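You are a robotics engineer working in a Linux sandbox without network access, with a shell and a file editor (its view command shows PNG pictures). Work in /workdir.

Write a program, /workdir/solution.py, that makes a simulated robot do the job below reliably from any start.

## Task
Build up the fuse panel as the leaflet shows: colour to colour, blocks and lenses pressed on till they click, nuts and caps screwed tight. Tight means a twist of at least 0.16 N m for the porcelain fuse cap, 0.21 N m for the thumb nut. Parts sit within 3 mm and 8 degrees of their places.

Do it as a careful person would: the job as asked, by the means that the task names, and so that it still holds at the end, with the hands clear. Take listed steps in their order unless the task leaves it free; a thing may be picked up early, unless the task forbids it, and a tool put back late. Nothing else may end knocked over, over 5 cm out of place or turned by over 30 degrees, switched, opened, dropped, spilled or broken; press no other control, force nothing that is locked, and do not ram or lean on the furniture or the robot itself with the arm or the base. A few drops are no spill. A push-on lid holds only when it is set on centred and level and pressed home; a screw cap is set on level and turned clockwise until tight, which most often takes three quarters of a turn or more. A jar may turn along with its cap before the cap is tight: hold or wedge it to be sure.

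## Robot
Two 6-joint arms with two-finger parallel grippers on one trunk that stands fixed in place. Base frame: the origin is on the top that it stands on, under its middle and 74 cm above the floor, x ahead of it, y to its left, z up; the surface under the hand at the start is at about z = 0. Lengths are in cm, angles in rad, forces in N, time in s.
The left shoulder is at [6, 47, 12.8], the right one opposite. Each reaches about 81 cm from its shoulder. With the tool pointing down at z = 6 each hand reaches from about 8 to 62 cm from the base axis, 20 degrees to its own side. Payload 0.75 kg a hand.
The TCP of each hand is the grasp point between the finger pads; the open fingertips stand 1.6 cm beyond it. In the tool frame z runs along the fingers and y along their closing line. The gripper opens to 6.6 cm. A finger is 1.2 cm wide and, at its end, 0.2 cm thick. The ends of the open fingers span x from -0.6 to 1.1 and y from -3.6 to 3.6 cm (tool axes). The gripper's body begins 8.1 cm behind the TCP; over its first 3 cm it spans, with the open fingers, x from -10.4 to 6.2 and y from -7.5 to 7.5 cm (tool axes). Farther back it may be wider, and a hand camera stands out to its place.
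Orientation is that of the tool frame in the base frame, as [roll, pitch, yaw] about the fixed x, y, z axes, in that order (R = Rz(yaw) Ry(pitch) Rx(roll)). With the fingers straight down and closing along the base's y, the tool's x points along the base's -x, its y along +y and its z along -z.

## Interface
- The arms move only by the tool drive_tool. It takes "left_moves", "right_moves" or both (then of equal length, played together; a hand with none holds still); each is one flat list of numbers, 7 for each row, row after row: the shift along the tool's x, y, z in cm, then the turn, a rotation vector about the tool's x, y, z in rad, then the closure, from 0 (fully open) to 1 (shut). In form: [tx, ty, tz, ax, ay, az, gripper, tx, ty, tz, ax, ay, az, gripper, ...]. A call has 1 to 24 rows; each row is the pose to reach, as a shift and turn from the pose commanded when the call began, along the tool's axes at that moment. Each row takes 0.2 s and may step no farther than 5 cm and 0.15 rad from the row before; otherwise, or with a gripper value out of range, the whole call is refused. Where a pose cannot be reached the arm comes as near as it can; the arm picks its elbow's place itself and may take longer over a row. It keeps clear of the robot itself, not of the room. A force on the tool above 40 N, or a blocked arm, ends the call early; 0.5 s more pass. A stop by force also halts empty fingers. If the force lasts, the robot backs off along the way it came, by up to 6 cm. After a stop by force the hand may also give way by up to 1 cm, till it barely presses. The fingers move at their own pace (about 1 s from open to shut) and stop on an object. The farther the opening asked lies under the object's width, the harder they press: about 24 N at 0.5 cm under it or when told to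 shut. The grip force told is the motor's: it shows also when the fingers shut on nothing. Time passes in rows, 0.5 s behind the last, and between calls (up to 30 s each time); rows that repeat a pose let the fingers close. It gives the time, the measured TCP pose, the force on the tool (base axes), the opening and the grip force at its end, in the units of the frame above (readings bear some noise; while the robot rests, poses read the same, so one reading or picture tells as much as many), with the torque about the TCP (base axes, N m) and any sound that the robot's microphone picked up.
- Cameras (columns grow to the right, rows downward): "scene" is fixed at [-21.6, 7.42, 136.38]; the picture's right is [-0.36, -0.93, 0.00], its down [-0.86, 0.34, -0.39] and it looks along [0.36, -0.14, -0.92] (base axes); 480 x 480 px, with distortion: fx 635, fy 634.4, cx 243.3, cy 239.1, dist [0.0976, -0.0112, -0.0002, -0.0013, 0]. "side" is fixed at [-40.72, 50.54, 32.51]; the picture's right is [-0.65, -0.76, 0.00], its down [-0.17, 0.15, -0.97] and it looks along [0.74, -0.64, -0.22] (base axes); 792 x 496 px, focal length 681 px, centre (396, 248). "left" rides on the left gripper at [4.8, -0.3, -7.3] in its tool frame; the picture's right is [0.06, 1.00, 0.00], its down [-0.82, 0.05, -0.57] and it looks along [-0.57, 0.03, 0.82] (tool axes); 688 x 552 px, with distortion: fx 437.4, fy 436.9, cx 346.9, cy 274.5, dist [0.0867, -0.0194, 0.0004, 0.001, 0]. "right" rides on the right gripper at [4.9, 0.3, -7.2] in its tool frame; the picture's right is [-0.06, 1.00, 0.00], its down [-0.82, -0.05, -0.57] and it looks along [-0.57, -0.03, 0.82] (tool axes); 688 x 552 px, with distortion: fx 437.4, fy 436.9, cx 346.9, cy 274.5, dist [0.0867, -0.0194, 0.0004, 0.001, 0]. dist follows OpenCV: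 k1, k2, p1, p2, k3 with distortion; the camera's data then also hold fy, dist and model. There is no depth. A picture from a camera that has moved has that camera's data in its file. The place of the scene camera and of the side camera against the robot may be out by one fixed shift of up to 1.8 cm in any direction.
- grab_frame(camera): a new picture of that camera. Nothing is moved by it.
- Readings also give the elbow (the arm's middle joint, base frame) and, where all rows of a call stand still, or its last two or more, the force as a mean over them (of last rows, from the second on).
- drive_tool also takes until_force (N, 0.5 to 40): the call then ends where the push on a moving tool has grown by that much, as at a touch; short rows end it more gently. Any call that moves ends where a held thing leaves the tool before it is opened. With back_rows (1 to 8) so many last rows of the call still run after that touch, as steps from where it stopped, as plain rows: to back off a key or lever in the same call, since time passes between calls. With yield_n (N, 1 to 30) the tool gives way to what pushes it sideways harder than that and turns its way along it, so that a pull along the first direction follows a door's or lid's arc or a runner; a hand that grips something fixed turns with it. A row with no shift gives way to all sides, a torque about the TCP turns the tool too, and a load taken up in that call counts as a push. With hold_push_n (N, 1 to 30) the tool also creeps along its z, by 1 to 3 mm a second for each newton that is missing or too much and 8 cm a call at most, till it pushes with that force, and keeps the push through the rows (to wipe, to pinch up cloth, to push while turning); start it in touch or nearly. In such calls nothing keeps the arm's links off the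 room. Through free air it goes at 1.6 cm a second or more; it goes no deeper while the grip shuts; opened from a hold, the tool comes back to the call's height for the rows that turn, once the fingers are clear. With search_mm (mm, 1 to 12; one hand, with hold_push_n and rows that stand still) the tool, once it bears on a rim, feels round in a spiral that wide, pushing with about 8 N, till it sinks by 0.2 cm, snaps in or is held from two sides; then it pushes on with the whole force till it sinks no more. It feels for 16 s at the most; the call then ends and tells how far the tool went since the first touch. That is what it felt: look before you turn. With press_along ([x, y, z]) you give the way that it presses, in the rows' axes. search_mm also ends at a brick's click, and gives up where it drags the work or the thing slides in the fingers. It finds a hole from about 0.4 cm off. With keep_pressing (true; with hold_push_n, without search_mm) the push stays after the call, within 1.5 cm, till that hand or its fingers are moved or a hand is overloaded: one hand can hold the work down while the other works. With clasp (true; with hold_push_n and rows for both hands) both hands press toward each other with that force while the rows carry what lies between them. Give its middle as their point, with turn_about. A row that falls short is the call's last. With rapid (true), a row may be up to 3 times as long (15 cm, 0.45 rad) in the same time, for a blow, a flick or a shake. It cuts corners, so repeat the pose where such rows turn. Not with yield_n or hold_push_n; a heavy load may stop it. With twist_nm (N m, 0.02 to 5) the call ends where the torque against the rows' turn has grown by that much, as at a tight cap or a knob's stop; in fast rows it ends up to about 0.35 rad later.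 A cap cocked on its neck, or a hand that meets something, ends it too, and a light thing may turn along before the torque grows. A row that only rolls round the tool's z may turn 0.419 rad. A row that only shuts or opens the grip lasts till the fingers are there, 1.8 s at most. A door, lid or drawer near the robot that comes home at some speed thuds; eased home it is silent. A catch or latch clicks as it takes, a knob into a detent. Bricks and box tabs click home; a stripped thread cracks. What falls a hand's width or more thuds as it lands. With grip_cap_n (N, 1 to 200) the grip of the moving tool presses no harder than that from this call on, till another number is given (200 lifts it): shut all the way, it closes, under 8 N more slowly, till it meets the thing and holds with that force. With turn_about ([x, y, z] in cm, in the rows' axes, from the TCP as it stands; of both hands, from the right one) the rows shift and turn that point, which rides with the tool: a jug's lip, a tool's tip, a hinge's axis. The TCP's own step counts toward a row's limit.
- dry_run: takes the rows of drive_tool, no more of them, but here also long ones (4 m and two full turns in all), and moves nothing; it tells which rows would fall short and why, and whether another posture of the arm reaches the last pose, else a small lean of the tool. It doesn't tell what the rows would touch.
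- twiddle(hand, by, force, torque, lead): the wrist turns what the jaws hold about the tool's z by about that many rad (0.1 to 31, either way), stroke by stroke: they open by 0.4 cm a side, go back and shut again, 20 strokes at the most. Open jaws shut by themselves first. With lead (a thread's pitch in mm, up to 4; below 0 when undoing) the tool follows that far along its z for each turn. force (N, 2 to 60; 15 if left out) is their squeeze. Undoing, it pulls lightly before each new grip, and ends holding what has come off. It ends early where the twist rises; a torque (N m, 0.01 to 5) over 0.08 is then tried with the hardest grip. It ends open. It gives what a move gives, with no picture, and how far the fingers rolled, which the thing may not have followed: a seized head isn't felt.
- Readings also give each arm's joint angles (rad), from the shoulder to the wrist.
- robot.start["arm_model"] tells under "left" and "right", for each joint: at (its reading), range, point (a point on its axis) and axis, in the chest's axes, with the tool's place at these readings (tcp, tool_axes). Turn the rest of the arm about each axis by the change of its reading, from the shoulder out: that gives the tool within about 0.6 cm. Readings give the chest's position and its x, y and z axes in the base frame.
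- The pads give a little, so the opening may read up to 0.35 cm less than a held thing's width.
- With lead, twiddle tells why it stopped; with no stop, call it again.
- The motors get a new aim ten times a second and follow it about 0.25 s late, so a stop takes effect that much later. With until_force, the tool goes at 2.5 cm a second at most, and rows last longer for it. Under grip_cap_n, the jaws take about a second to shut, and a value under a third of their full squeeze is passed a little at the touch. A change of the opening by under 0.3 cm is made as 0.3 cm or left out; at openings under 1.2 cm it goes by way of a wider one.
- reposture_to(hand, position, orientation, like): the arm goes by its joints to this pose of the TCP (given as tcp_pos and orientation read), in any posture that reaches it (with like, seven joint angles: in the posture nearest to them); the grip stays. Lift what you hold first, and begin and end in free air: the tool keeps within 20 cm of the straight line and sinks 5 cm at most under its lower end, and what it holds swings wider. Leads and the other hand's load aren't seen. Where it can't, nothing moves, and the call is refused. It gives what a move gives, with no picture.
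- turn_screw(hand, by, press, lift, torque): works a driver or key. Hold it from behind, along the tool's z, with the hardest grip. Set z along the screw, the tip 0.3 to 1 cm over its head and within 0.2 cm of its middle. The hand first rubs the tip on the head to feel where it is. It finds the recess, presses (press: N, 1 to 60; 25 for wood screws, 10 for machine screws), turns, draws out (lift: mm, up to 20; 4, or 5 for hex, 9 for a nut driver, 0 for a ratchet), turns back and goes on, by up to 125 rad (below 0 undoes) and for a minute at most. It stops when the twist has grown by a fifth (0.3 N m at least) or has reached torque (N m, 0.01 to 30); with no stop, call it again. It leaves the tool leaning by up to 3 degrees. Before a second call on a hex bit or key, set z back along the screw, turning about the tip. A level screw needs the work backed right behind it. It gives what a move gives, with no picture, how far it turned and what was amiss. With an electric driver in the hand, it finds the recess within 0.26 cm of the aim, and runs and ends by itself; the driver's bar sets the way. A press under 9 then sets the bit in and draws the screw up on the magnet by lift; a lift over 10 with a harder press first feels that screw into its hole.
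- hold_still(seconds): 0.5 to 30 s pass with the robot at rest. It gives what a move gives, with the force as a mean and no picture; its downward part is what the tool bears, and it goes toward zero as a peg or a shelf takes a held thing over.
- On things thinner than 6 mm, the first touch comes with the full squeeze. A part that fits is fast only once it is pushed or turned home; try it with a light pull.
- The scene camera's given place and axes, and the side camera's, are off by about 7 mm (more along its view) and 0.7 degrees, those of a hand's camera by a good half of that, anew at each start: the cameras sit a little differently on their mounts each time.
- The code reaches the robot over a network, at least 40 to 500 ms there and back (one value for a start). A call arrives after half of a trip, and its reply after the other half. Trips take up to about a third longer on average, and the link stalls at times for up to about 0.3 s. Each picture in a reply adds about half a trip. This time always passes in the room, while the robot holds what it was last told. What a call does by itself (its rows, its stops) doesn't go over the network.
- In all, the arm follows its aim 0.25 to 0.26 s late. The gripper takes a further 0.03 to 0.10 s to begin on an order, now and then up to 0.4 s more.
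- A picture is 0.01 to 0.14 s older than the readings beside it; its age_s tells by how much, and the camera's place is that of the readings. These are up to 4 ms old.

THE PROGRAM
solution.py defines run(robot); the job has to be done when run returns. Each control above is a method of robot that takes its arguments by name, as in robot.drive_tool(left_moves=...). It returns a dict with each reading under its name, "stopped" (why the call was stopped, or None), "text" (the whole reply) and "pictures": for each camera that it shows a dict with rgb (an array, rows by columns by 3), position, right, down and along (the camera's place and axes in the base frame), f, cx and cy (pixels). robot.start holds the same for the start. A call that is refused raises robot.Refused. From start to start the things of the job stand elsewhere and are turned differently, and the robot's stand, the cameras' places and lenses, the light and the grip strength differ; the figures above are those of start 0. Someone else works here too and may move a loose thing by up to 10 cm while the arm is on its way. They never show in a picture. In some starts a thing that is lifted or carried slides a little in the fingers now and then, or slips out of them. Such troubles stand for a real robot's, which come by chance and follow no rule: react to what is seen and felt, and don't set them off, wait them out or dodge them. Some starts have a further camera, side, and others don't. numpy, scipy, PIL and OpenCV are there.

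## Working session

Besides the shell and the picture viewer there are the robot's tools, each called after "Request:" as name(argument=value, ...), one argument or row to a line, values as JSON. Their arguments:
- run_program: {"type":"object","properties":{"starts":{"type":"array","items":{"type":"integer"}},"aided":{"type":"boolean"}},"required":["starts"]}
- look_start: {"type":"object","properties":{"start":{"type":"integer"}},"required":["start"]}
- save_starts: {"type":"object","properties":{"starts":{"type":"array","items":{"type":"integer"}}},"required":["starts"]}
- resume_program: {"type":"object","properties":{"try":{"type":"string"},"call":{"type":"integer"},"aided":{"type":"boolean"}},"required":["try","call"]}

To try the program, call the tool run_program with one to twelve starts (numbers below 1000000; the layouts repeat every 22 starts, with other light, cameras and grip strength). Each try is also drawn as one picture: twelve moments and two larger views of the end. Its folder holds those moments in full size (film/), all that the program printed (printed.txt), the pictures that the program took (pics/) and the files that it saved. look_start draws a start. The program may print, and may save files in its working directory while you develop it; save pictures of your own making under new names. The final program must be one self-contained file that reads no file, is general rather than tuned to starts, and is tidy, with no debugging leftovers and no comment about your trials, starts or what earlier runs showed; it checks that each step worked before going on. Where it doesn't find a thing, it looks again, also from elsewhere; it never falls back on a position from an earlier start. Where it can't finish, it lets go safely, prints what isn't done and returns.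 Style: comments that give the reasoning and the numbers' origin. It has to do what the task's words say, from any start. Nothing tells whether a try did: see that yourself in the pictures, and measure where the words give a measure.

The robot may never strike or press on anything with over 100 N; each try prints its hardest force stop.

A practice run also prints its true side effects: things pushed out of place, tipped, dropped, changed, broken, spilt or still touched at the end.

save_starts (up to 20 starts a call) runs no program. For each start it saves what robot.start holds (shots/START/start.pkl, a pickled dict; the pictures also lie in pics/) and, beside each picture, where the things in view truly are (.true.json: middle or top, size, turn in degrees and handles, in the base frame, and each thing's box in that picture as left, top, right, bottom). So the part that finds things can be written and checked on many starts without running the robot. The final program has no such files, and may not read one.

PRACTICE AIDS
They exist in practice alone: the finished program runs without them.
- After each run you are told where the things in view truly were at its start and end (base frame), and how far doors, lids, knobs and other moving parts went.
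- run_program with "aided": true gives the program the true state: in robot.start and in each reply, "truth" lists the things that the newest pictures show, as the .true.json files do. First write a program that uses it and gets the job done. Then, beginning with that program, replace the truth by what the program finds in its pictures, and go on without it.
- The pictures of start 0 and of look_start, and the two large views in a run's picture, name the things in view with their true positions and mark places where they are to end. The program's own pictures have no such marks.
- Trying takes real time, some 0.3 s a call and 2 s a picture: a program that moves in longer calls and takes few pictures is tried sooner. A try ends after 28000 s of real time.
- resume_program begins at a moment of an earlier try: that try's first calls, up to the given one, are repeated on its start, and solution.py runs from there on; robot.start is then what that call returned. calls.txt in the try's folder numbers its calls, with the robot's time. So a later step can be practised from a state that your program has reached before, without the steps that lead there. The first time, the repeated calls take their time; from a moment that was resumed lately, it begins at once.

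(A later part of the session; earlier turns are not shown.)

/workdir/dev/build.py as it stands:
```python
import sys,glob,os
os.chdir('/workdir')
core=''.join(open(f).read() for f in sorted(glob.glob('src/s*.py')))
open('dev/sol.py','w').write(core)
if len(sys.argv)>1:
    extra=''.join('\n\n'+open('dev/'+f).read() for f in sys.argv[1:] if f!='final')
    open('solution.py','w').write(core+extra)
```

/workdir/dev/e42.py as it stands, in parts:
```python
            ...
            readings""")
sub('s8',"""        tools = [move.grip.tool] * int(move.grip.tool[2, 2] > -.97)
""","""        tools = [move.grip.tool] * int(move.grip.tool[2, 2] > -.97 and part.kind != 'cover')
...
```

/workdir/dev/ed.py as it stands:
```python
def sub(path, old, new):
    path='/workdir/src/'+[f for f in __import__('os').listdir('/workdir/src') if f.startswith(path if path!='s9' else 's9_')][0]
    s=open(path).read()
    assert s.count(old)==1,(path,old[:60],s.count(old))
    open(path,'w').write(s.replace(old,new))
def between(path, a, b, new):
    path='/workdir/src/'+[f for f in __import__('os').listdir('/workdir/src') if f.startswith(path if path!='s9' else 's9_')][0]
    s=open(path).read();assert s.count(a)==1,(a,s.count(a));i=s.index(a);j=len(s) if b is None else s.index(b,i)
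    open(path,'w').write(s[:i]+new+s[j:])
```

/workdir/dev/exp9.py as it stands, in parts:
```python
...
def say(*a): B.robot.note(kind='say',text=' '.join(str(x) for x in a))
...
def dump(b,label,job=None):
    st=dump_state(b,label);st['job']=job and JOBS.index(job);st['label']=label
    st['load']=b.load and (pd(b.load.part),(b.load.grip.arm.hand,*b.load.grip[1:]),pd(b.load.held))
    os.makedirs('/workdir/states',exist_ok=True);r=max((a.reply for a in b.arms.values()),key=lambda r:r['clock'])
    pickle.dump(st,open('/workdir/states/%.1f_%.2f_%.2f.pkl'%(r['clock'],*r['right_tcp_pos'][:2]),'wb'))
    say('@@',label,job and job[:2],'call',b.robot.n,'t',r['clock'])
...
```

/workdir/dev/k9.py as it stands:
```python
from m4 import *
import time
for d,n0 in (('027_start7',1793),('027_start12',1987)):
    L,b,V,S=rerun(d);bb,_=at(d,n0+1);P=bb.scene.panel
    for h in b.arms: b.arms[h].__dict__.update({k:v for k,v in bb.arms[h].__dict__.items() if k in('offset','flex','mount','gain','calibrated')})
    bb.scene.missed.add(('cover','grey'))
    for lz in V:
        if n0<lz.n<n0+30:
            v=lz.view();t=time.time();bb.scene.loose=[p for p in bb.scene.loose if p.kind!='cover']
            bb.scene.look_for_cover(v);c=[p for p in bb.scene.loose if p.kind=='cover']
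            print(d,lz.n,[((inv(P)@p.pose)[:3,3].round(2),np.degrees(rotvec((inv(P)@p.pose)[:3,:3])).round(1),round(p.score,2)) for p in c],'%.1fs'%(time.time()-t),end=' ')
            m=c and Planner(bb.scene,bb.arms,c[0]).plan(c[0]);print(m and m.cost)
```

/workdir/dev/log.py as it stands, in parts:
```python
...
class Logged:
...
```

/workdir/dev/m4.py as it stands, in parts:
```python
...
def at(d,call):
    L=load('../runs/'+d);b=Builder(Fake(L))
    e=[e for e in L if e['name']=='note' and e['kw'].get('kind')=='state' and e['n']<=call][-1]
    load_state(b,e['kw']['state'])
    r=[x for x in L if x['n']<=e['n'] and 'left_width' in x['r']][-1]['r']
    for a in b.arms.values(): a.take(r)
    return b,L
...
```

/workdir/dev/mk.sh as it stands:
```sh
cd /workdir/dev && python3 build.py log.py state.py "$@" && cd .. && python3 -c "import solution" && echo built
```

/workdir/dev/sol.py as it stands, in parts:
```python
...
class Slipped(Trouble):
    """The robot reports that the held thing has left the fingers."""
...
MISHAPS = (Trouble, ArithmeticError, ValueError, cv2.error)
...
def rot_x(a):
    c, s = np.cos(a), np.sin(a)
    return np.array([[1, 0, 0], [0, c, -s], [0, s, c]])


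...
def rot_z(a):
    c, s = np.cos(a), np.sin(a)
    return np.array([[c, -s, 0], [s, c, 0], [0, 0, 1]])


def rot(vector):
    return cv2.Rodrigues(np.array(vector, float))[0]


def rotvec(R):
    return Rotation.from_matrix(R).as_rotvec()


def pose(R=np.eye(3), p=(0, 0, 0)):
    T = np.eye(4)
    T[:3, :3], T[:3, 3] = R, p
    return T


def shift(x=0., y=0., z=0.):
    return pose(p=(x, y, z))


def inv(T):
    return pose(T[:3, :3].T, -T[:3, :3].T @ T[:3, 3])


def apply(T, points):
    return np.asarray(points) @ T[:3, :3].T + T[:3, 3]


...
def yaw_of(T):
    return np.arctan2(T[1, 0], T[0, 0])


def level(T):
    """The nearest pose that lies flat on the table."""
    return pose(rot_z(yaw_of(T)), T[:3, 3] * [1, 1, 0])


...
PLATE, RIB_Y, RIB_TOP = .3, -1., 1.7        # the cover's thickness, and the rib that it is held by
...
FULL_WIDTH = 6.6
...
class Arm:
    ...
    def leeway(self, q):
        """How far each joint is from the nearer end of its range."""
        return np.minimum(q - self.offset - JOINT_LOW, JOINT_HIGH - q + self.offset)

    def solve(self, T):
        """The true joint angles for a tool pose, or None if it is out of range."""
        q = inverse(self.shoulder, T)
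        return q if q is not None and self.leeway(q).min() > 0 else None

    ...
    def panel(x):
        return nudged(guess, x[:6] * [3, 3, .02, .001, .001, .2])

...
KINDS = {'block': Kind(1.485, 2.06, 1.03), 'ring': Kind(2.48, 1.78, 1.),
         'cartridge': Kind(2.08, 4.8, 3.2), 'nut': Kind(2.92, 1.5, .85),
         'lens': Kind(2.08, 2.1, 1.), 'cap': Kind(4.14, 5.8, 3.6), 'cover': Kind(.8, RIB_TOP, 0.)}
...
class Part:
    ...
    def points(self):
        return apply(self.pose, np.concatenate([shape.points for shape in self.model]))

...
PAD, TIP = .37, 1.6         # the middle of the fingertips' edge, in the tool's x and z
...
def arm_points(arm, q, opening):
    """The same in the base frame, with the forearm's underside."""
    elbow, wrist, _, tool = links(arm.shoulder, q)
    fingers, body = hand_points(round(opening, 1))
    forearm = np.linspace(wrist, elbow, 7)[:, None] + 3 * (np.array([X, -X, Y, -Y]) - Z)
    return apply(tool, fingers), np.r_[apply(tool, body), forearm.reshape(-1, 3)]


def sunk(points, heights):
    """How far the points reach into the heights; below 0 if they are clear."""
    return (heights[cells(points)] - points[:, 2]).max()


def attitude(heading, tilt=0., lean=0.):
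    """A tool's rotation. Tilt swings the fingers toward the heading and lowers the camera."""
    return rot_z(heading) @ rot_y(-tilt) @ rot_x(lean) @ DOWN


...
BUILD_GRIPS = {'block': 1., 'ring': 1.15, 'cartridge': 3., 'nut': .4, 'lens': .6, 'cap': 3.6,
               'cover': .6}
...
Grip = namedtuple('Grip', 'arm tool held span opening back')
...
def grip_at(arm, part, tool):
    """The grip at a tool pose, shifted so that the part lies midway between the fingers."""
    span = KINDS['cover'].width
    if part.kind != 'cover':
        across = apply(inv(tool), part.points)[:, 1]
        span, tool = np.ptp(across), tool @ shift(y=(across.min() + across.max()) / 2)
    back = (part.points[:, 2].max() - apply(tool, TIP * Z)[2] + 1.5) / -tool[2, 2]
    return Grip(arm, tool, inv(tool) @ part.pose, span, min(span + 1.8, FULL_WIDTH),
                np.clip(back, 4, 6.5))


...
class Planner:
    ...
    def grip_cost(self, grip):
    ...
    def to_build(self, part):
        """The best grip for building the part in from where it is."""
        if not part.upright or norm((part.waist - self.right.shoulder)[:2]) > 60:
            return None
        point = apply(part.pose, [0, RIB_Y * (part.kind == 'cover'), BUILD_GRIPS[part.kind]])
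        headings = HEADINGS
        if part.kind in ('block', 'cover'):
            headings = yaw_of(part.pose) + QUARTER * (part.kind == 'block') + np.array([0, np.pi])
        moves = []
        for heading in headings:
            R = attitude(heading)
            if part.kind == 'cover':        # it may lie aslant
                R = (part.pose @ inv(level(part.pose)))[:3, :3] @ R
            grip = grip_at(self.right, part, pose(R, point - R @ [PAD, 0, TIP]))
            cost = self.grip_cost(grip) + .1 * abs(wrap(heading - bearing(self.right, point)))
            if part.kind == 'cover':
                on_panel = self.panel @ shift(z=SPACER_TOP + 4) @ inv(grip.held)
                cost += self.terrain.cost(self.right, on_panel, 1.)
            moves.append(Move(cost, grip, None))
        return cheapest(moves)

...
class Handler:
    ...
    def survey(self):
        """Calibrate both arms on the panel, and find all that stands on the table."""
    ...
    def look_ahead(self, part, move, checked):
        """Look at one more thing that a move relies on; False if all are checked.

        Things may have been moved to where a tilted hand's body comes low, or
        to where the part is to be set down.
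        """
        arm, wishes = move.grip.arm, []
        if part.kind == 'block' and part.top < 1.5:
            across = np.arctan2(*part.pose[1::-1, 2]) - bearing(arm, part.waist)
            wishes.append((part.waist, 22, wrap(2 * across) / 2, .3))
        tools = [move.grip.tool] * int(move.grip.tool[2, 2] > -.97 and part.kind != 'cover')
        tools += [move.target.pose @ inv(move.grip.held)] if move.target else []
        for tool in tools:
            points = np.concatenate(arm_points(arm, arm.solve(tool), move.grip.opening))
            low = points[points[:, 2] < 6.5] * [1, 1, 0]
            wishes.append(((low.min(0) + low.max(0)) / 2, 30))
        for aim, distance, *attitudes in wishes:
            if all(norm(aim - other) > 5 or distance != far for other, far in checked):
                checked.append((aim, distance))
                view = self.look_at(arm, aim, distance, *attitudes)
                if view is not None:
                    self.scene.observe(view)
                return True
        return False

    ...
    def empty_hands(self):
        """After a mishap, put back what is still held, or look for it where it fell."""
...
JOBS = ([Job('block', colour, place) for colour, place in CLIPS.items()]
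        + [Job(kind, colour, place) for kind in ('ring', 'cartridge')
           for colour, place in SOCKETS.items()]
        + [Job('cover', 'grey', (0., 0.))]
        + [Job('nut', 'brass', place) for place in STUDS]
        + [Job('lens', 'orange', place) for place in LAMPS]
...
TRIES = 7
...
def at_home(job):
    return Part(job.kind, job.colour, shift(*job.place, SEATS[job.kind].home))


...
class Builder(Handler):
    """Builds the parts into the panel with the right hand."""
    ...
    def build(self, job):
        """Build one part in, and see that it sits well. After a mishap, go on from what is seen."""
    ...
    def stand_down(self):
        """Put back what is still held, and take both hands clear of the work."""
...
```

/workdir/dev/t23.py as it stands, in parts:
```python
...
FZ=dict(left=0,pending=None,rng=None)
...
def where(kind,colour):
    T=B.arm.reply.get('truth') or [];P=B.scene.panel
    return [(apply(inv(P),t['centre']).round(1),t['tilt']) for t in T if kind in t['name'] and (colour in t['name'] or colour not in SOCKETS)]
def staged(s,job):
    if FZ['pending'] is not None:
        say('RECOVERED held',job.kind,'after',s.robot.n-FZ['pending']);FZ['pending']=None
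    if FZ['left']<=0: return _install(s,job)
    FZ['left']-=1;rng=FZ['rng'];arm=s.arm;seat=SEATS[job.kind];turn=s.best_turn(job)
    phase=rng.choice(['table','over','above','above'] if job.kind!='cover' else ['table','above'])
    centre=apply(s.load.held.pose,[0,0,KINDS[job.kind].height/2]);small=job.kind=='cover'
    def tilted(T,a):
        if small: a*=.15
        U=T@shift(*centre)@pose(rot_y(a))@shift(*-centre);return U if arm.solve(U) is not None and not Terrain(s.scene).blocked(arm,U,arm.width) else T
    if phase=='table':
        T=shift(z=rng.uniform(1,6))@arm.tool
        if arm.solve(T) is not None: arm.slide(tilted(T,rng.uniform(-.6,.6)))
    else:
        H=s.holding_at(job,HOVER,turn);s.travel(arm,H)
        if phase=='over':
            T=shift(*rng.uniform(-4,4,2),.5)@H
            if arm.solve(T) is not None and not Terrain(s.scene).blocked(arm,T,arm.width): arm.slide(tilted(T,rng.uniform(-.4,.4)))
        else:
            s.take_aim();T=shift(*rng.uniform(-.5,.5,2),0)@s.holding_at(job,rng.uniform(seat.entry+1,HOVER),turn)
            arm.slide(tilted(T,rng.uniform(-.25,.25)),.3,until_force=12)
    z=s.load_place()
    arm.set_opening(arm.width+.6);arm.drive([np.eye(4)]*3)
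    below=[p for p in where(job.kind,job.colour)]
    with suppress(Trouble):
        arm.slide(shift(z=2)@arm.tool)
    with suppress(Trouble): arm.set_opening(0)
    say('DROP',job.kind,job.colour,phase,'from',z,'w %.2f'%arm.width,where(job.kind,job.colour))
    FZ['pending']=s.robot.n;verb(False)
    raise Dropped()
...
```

View /workdir/v/a.png

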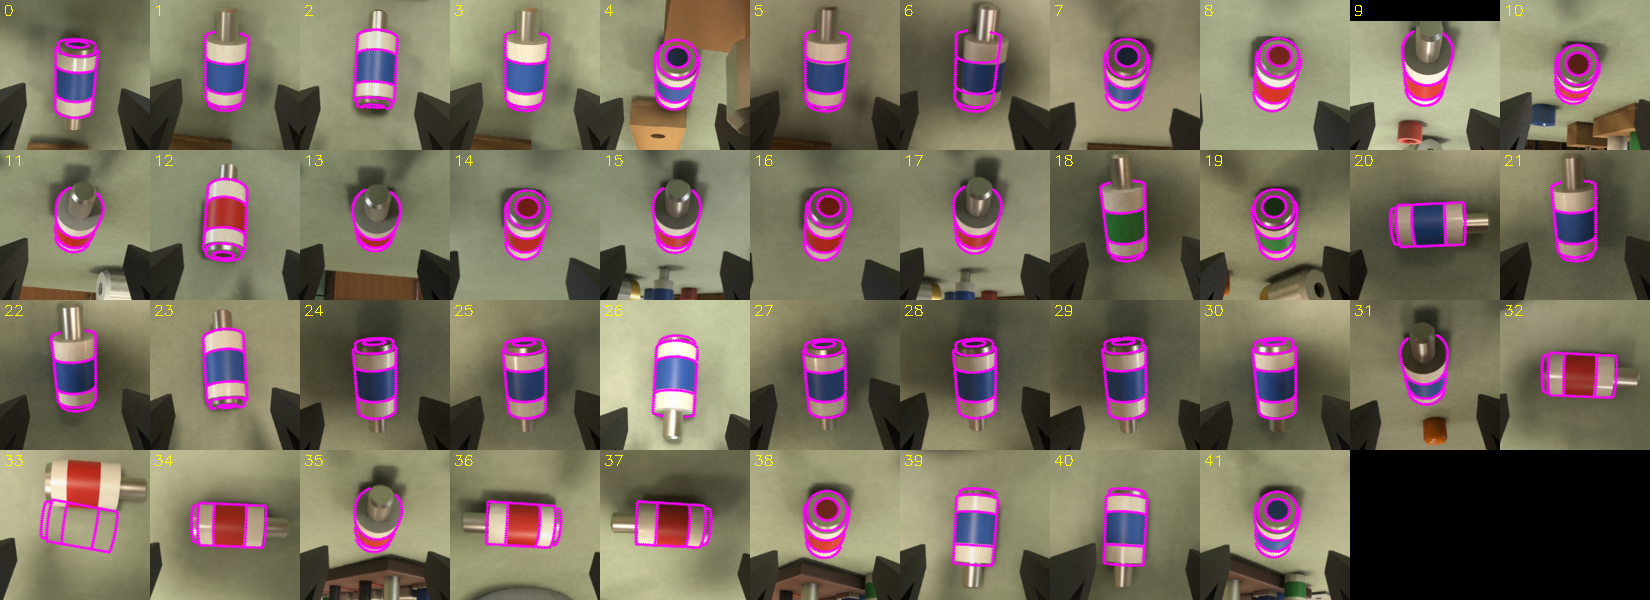

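```bash
cd /workdir/dev; cat > k10.py <<'E'
from m4 import *
for d,n0,st in (('027_start7',1793,(-.32,.51,5.18)),('027_start12',1987,(.33,.11,5.24)),('027_start12',1987,(0,0,4.))):
    bb,_=at(d,n0+1);P=bb.scene.panel
    c=Part('cover','grey',P@pose(rot_x(-.18*(st[2]>4.5)),st),.8);pl=Planner(bb.scene,bb.arms,c);arm=pl.right
    for lean,h,op,flip in product((1,.5,0),(.6,1.),(2.6,1.6),(0,np.pi)):
        R=rot(lean*rotvec((c.pose@inv(level(c.pose)))[:3,:3]))@attitude(yaw_of(c.pose)+flip)
        g=grip_at(arm,c,pose(R,apply(c.pose,[0,RIB_Y,h])-R@[PAD,0,TIP]))._replace(opening=op);q=arm.solve(g.tool)
        if q is None: continue
        f,bd=arm_points(arm,q,op)
        print(d,st[2],lean,h,op,round(flip),'%.2f %.2f %.2f cost %.1f'%(arm.leeway(q).min(),sunk(f,pl.terrain.close),sunk(bd,pl.terrain.near),pl.grip_cost(g)))
E
python3 k10.py
```

```text
027_start7 5.18 1 0.6 2.6 0 0.44 1.43 -2.75 cost inf
027_start7 5.18 1 0.6 2.6 3 0.86 1.43 -2.75 cost inf
027_start7 5.18 1 0.6 1.6 0 0.44 0.62 -2.81 cost inf
027_start7 5.18 1 0.6 1.6 3 0.86 0.62 -2.81 cost inf
027_start7 5.18 1 1.0 2.6 0 0.44 1.04 -3.15 cost inf
027_start7 5.18 1 1.0 2.6 3 0.87 1.04 -3.15 cost inf
027_start7 5.18 1 1.0 1.6 0 0.44 0.23 -3.20 cost inf
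027_start7 5.18 1 1.0 1.6 3 0.87 0.23 -3.20 cost inf
027_start7 5.18 0.5 0.6 2.6 0 0.37 0.94 -3.12 cost inf
027_start7 5.18 0.5 0.6 2.6 3 0.90 0.94 -3.12 cost inf
027_start7 5.18 0.5 0.6 1.6 0 0.37 0.13 -3.15 cost inf
027_start7 5.18 0.5 0.6 1.6 3 0.90 0.13 -3.15 cost inf
027_start7 5.18 0.5 1.0 2.6 0 0.37 0.84 -3.52 cost inf
027_start7 5.18 0.5 1.0 2.6 3 0.90 0.84 -3.52 cost inf
027_start7 5.18 0.5 1.0 1.6 0 0.37 -0.26 -3.54 cost 0.8
027_start7 5.18 0.5 1.0 1.6 3 0.90 0.04 -3.54 cost inf
027_start7 5.18 0 0.6 2.6 0 0.30 0.75 -3.45 cost inf
027_start7 5.18 0 0.6 2.6 3 0.85 0.75 -3.45 cost inf
027_start7 5.18 0 0.6 1.6 0 0.30 -0.65 -3.45 cost 0.9
027_start7 5.18 0 0.6 1.6 3 0.85 -0.65 -3.45 cost 0.7
027_start7 5.18 0 1.0 2.6 0 0.30 0.36 -3.84 cost inf
027_start7 5.18 0 1.0 2.6 3 0.86 0.36 -3.84 cost inf
027_start7 5.18 0 1.0 1.6 0 0.30 -0.44 -3.84 cost 0.5
027_start7 5.18 0 1.0 1.6 3 0.86 -0.44 -3.84 cost 0.4
027_start12 5.24 1 0.6 2.6 0 0.76 0.65 -2.81 cost inf
027_start12 5.24 1 0.6 2.6 3 0.75 0.65 -2.81 cost inf
027_start12 5.24 1 0.6 1.6 0 0.76 -0.25 -2.86 cost 0.6
027_start12 5.24 1 0.6 1.6 3 0.75 -0.25 -2.86 cost 0.6
027_start12 5.24 1 1.0 2.6 0 0.77 0.26 -3.20 cost inf
027_start12 5.24 1 1.0 2.6 3 0.76 0.26 -3.20 cost inf
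027_start12 5.24 1 1.0 1.6 0 0.77 -0.64 -3.26 cost 0.2
027_start12 5.24 1 1.0 1.6 3 0.76 -0.64 -3.26 cost 0.2
027_start12 5.24 0.5 0.6 2.6 0 0.72 0.41 -3.19 cost inf
027_start12 5.24 0.5 0.6 2.6 3 0.70 0.41 -3.19 cost inf
027_start12 5.24 0.5 0.6 1.6 0 0.72 -1.45 -3.03 cost 0.4
027_start12 5.24 0.5 0.6 1.6 3 0.70 -0.49 -3.03 cost 0.4
027_start12 5.24 0.5 1.0 2.6 0 0.73 0.02 -3.58 cost inf
027_start12 5.24 0.5 1.0 2.6 3 0.71 0.02 -3.58 cost inf
027_start12 5.24 0.5 1.0 1.6 0 0.73 -0.89 -3.42 cost 0.0
027_start12 5.24 0.5 1.0 1.6 3 0.71 -0.89 -3.61 cost 0.0
027_start12 5.24 0 0.6 2.6 0 0.67 -0.72 -3.52 cost 1.0
027_start12 5.24 0 0.6 2.6 3 0.62 -0.72 -3.52 cost 1.0
027_start12 5.24 0 0.6 1.6 0 0.67 -1.72 -3.52 cost 0.2
027_start12 5.24 0 0.6 1.6 3 0.62 -1.72 -3.52 cost 0.0
027_start12 5.24 0 1.0 2.6 0 0.68 -1.11 -3.91 cost 0.6
027_start12 5.24 0 1.0 2.6 3 0.62 -0.21 -3.91 cost 0.6
027_start12 5.24 0 1.0 1.6 0 0.68 -2.11 -3.91 cost 0.0
027_start12 5.24 0 1.0 1.6 3 0.62 -2.11 -3.91 cost 0.0
027_start12 4.0 1 0.6 2.6 0 0.64 0.70 -2.09 cost inf
027_start12 4.0 1 0.6 2.6 3 0.62 0.70 -2.09 cost inf
027_start12 4.0 1 0.6 1.6 0 0.64 -0.30 -2.09 cost 0.7
027_start12 4.0 1 0.6 1.6 3 0.62 -0.30 -2.09 cost 0.7
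027_start12 4.0 1 1.0 2.6 0 0.64 0.30 -2.49 cost inf
027_start12 4.0 1 1.0 2.6 3 0.62 0.30 -2.49 cost inf
027_start12 4.0 1 1.0 1.6 0 0.64 -0.70 -2.49 cost 0.3
027_start12 4.0 1 1.0 1.6 3 0.62 -0.70 -2.49 cost 0.3
027_start12 4.0 0.5 0.6 2.6 0 0.64 0.70 -2.10 cost inf
027_start12 4.0 0.5 0.6 2.6 3 0.62 0.69 -2.10 cost inf
027_start12 4.0 0.5 0.6 1.6 0 0.64 -0.30 -2.10 cost 0.7
027_start12 4.0 0.5 0.6 1.6 3 0.62 -0.31 -2.10 cost 0.7
027_start12 4.0 0.5 1.0 2.6 0 0.64 0.30 -2.50 cost inf
027_start12 4.0 0.5 1.0 2.6 3 0.62 0.29 -2.50 cost inf
027_start12 4.0 0.5 1.0 1.6 0 0.64 -0.70 -2.50 cost 0.3
027_start12 4.0 0.5 1.0 1.6 3 0.62 -0.71 -2.50 cost 0.3
027_start12 4.0 0 0.6 2.6 0 0.64 0.69 -2.11 cost inf
027_start12 4.0 0 0.6 2.6 3 0.62 0.69 -2.11 cost inf
027_start12 4.0 0 0.6 1.6 0 0.64 -0.31 -2.11 cost 0.7
027_start12 4.0 0 0.6 1.6 3 0.62 -0.31 -2.11 cost 0.7
027_start12 4.0 0 1.0 2.6 0 0.64 0.29 -2.51 cost inf
027_start12 4.0 0 1.0 2.6 3 0.62 0.29 -2.51 cost inf
027_start12 4.0 0 1.0 1.6 0 0.64 -0.71 -2.51 cost 0.3
027_start12 4.0 0 1.0 1.6 3 0.62 -0.71 -2.51 cost 0.3
```

```bash
cd /workdir/dev; cat > e43.py <<'E'
from ed import *
sub('s7',"""            if part.kind == 'cover':        # it may lie aslant
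                R = (part.pose @ inv(level(part.pose)))[:3, :3] @ R
""","")
sub('s7',"""    span = KINDS['cover'].width
    if part.kind != 'cover':
        across = apply(inv(tool), part.points)[:, 1]
        span, tool = np.ptp(across), tool @ shift(y=(across.min() + across.max()) / 2)
    back = (part.points[:, 2].max() - apply(tool, TIP * Z)[2] + 1.5) / -tool[2, 2]
    return Grip(arm, tool, inv(tool) @ part.pose, span, min(span + 1.8, FULL_WIDTH),
                np.clip(back, 4, 6.5))
""","""    span, room, held = KINDS['cover'].width, 1.8, part.pose
    if part.kind != 'cover':
        across = apply(inv(tool), part.points)[:, 1]
        span, tool = np.ptp(across), tool @ shift(y=(across.min() + across.max()) / 2)
    elif not part.on_table:
        # A cartridge may stand close beside the rib; the pads will square the rib up.
        rib = np.array([0, RIB_Y, BUILD_GRIPS['cover']])
        room, held = .8, pose(rot_z(yaw_of(held)), apply(held, rib)) @ shift(*-rib)
    back = (part.points[:, 2].max() - apply(tool, TIP * Z)[2] + 1.5) / -tool[2, 2]
    return Grip(arm, tool, inv(tool) @ held, span, min(span + room, FULL_WIDTH),
                np.clip(back, 4, 6.5))
""".replace('not part.on_table','held[2, 3] > .5'))
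sub('s8',"""move.grip.tool[2, 2] > -.97 and part.kind != 'cover')""","""move.grip.tool[2, 2] > -.97)""")
E
PYTHONPATH=. python3 e43.py; python3 build.py; python3 k9.py | cut -c1-20,100-; cat > t24.py <<'E'
SEED=2;DROPS=dict(block=0,ring=0,cartridge=0,cover=2,nut=1,lens=1,cap=1);TRIES=4
def run(robot):
    global B
    robot=Logged(robot);fails=0
    try:
        B=Builder(robot);B.survey();FZ['rng']=np.random.default_rng(SEED+int(abs(B.scene.panel[0,3])*100))
        for job in JOBS:
            dump(B,'job',job);FZ['left']=DROPS.get(job.kind,1);FZ['pending']=None
            while True:
                try:
                    B.build(job);say('DONE',job.kind,where(job.kind,job.colour),FZ['pending'] and 'RECOVERED in place after %d'%(robot.n-FZ['pending']));break
                except Dropped:
                    def once(): del B.make_room; raise Slipped('staged')
                    B.make_room=once;dump(B,'dropped',job)
                except MISHAPS as e:
                    print('FAILED',job,e);say('FAILED',job,where(job.kind,job.colour));fails+=1+(job.kind=='cover')
                    with suppress(*MISHAPS): B.empty_hands()
                    B.load=None;B.scene.built[JOBS.index(job):]=[at_home(job)];break
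            if fails>1: break
        B.stand_down();print('clock',B.arm.reply['clock'],'calls',robot.n)
    except Exception: print(traceback.format_exc()[-900:])
E
sed -i "s/if job.kind!='cover' else \['table','above'\])/if job.kind!='cover' else ['over','above'])/" t23.py; sh mk.sh exp9.py t23.py t24.py
```

```text
027_start7 1797 [(ar2s 0.815711011297514
027_start7 1799 [(ar0.8007981510233393
027_start7 1801 [(ar2s 0.7476861391177042
027_start7 1803 [] 0
027_start7 1805 [(ar4s None
027_start7 1807 [] 0
027_start7 1809 [(ar2s 0.7784896814145454
027_start7 1811 [(ar4s 0.7748590051757224
027_start7 1813 [(ar1s 0.7911714645685637
027_start7 1816 [(ar6s 0.745198693465697
027_start7 1819 [(ar3s 0.7781874219069195
027_start7 1821 [(ar2s 0.7728180932214288
027_start12 1992 [(a0.23818431756339056
027_start12 1994 [(a 0.23800043713302454
027_start12 1996 [(a 0.23826676138081349
027_start12 1998 [(a 0.26706275461917306
027_start12 2000 [] 
027_start12 2003 [(a 0.23735615730493592
027_start12 2005 [(a0.320575014719387
027_start12 2007 [(a 0.24883804186381842
027_start12 2009 [(a 0.23803406090547094
027_start12 2012 [(a0.28274761332489967
027_start12 2015 [(a 0.23816364074945862
built
```

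Request:
run_program(
  starts=[11,3,16],
  aided=true,
)

```text
start 11: the program ran to its end; ended at 3904 s after 1859 calls; force stops 0; side effects: none; picture: runs/028_start11/film.png
truly, at the start (base frame, cm): fuse panel middle [27.3, -14.7, 3.0], turned -89.0 degrees; cover plate middle [43.6, -13.0, 0.9], turned -92.0 degrees; green gauge ring middle [34.0, 10.1, 0.9], turned -27.0 degrees; green fuse cartridge middle [28.5, 15.2, 2.4], turned -169.0 degrees; red gauge ring middle [59.3, 11.4, 0.9], turned -137.0 degrees; red fuse cartridge middle [31.5, 20.8, 2.4], turned 78.0 degrees; blue gauge ring middle [51.1, 14.3, 0.9], turned -59.0 degrees; blue fuse cartridge middle [43.1, 23.7, 1.0], turned 5.0 degrees; blue terminal block middle [47.8, -45.9, 0.8], turned -114.0 degrees; green terminal block middle [41.3, -45.7, 0.8], turned 177.0 degrees; thumb nut middle [28.6, -33.8, 0.8], turned -100.0 degrees; thumb nut middle [36.4, -36.8, 0.8], turned -168.0 degrees; lamp lens middle [11.5, -13.9, 1.1], turned -149.0 degrees; lamp lens middle [41.2, -36.6, 1.1], turned -40.0 degrees; lamp lens middle [30.4, -40.1, 1.1], turned -140.0 degrees; porcelain fuse cap middle [4.7, 14.5, 2.1], turned 5.0 degrees
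truly, at the end (base frame, cm): fuse panel middle [30.2, -13.9, 3.0], turned -102.0 degrees; cover plate middle [30.2, -13.9, 4.9], turned -101.0 degrees; green gauge ring middle [35.7, -8.0, 5.4], turned 9.0 degrees; green fuse cartridge middle [35.4, -6.1, 5.6], turned -162.0 degrees; red gauge ring middle [33.1, -14.5, 4.0], turned 64.0 degrees; red fuse cartridge middle [33.1, -14.5, 5.9], turned 50.0 degrees; blue gauge ring middle [31.8, -20.9, 4.0], turned -72.0 degrees; blue fuse cartridge middle [31.9, -20.9, 5.9], turned 95.0 degrees; blue terminal block middle [34.9, -3.9, 2.6], turned 78.0 degrees; green terminal block middle [30.5, -25.0, 2.6], turned 78.0 degrees; thumb nut middle [23.8, -23.6, 5.2], turned -168.0 degrees; thumb nut middle [28.3, -2.5, 5.2], turned 37.0 degrees; lamp lens middle [24.7, -19.4, 5.5], turned 153.0 degrees; lamp lens middle [27.4, -6.7, 5.5], turned -70.0 degrees; lamp lens middle [26.1, -13.1, 5.5], turned 145.0 degrees; porcelain fuse cap middle [34.3, -2.6, 6.4], turned -156.0 degrees
FAILED Job(kind='cap', colour='white', place=(-6.5, 3.0)) the white cap does not go into its place
clock 3903.7 calls 1859

start 3: the program ran to its end; ended at 3414 s after 1707 calls; force stops 0; side effects: none; picture: runs/028_start3/film.png
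truly, at the start (base frame, cm): fuse panel middle [16.0, -12.3, 3.0], turned -91.0 degrees; cover plate middle [36.4, -9.9, 0.9], turned 88.0 degrees; green gauge ring middle [20.5, 11.7, 0.9], turned -138.0 degrees; green fuse cartridge middle [27.3, 26.9, 2.4], turned -142.0 degrees; red gauge ring middle [40.1, 30.3, 0.9], turned 71.0 degrees; red fuse cartridge middle [36.5, 18.9, 2.4], turned 115.0 degrees; blue gauge ring middle [50.2, 15.9, 0.9], turned 104.0 degrees; blue fuse cartridge middle [12.8, 14.1, 2.4], turned -172.0 degrees; blue terminal block middle [24.5, -45.0, 0.8], turned -88.0 degrees; green terminal block middle [31.4, -34.3, 0.8], turned 30.0 degrees; thumb nut middle [37.5, -42.7, 0.8], turned -37.0 degrees; thumb nut middle [22.5, -38.1, 0.8], turned -89.0 degrees; lamp lens middle [26.1, -32.6, 1.1], turned 111.0 degrees; lamp lens middle [47.5, -32.1, 1.1], turned -162.0 degrees; lamp lens middle [47.0, -38.9, 1.1], turned 157.0 degrees; porcelain fuse cap middle [29.0, 8.6, 2.1], turned -85.0 degrees
truly, at the end (base frame, cm): fuse panel middle [16.3, -14.5, 3.0], turned -89.0 degrees; cover plate middle [16.3, -14.4, 4.9], turned -88.0 degrees; green gauge ring middle [19.1, -8.0, 4.0], turned 3.0 degrees; green fuse cartridge middle [19.1, -7.9, 5.9], turned -158.0 degrees; red gauge ring middle [19.3, -14.5, 4.0], turned 65.0 degrees; red fuse cartridge middle [19.3, -14.4, 5.9], turned 105.0 degrees; blue gauge ring middle [19.3, -21.0, 4.7], turned 137.0 degrees; blue fuse cartridge middle [21.2, -20.8, 5.3], turned 118.0 degrees; blue terminal block middle [18.7, -3.7, 2.6], turned -89.0 degrees; green terminal block middle [19.2, -25.3, 2.6], turned 91.0 degrees; thumb nut middle [12.4, -25.4, 5.2], turned -39.0 degrees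; thumb nut middle [11.9, -3.9, 5.2], turned 35.0 degrees; lamp lens middle [12.0, -8.2, 5.5], turned 66.0 degrees; lamp lens middle [12.1, -14.7, 5.5], turned 44.0 degrees; lamp lens middle [12.3, -21.1, 5.5], turned -179.0 degrees; porcelain fuse cap middle [19.2, -8.0, 6.1], turned -116.0 degrees
FAILED Job(kind='cap', colour='white', place=(6.5, 3.0)) the white cap does not go into its place
clock 3413.5 calls 1707

start 16: the program ran to its end; ended at 4751 s after 1973 calls; force stops 0; side effects: none; picture: runs/028_start16/film.png
truly, at the start (base frame, cm): fuse panel middle [15.5, -19.0, 3.0], turned -1.0 degrees; cover plate middle [39.5, -10.0, 0.9], turned -90.0 degrees; green gauge ring middle [16.7, 16.4, 0.9], turned -59.0 degrees; green fuse cartridge middle [3.1, 19.8, 2.4], turned -70.0 degrees; red gauge ring middle [28.9, 24.4, 0.9], turned 80.0 degrees; red fuse cartridge middle [10.0, 16.7, 2.4], turned 72.0 degrees; blue gauge ring middle [19.1, 5.6, 0.9], turned -62.0 degrees; blue fuse cartridge middle [23.8, 15.9, 2.4], turned 169.0 degrees; blue terminal block middle [2.2, -33.0, 0.8], turned 59.0 degrees; green terminal block middle [25.1, -43.0, 0.8], turned -140.0 degrees; thumb nut middle [36.4, -29.7, 0.8], turned -77.0 degrees; thumb nut middle [36.9, -35.3, 0.8], turned 84.0 degrees; lamp lens middle [44.4, -33.5, 1.1], turned 147.0 degrees; lamp lens middle [26.7, -37.0, 1.1], turned -47.0 degrees; lamp lens middle [13.6, -32.6, 1.1], turned -50.0 degrees; porcelain fuse cap middle [16.7, -2.5, 2.1], turned 178.0 degrees
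truly, at the end (base frame, cm): fuse panel middle [16.3, -22.5, 3.0], turned 8.0 degrees; cover plate middle [16.4, -22.5, 4.9], turned 8.0 degrees; green gauge ring middle [13.5, -22.4, 5.6], turned -80.0 degrees; green fuse cartridge middle [11.6, -22.8, 5.6], turned 99.0 degrees; red gauge ring middle [15.9, -19.6, 4.0], turned 121.0 degrees; red fuse cartridge middle [16.0, -19.4, 6.0], turned 35.0 degrees; blue gauge ring middle [22.3, -18.7, 4.0], turned 16.0 degrees; blue fuse cartridge middle [22.3, -18.6, 5.9], turned -123.0 degrees; blue terminal block middle [5.3, -21.4, 2.6], turned -172.0 degrees; thumb nut middle [27.6, -25.2, 5.2], turned 94.0 degrees; thumb nut middle [6.2, -28.2, 5.2], turned 93.0 degrees; lamp lens middle [23.4, -25.8, 5.5], turned 149.0 degrees; lamp lens middle [10.5, -27.6, 5.5], turned 61.0 degrees; lamp lens middle [16.9, -26.7, 5.5], turned 4.0 degrees; porcelain fuse cap middle [16.7, -2.5, 2.1], turned 178.0 degrees; porcelain fuse cap middle [15.9, -19.6, 6.0], turned -31.0 degrees
FAILED Job(kind='cap', colour='white', place=(-6.5, 3.0)) the white cap does not go into its place
FAILED Job(kind='cap', colour='white', place=(0.0, 3.0)) the cap does not get tight
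clock 4750.6 calls 1973
```

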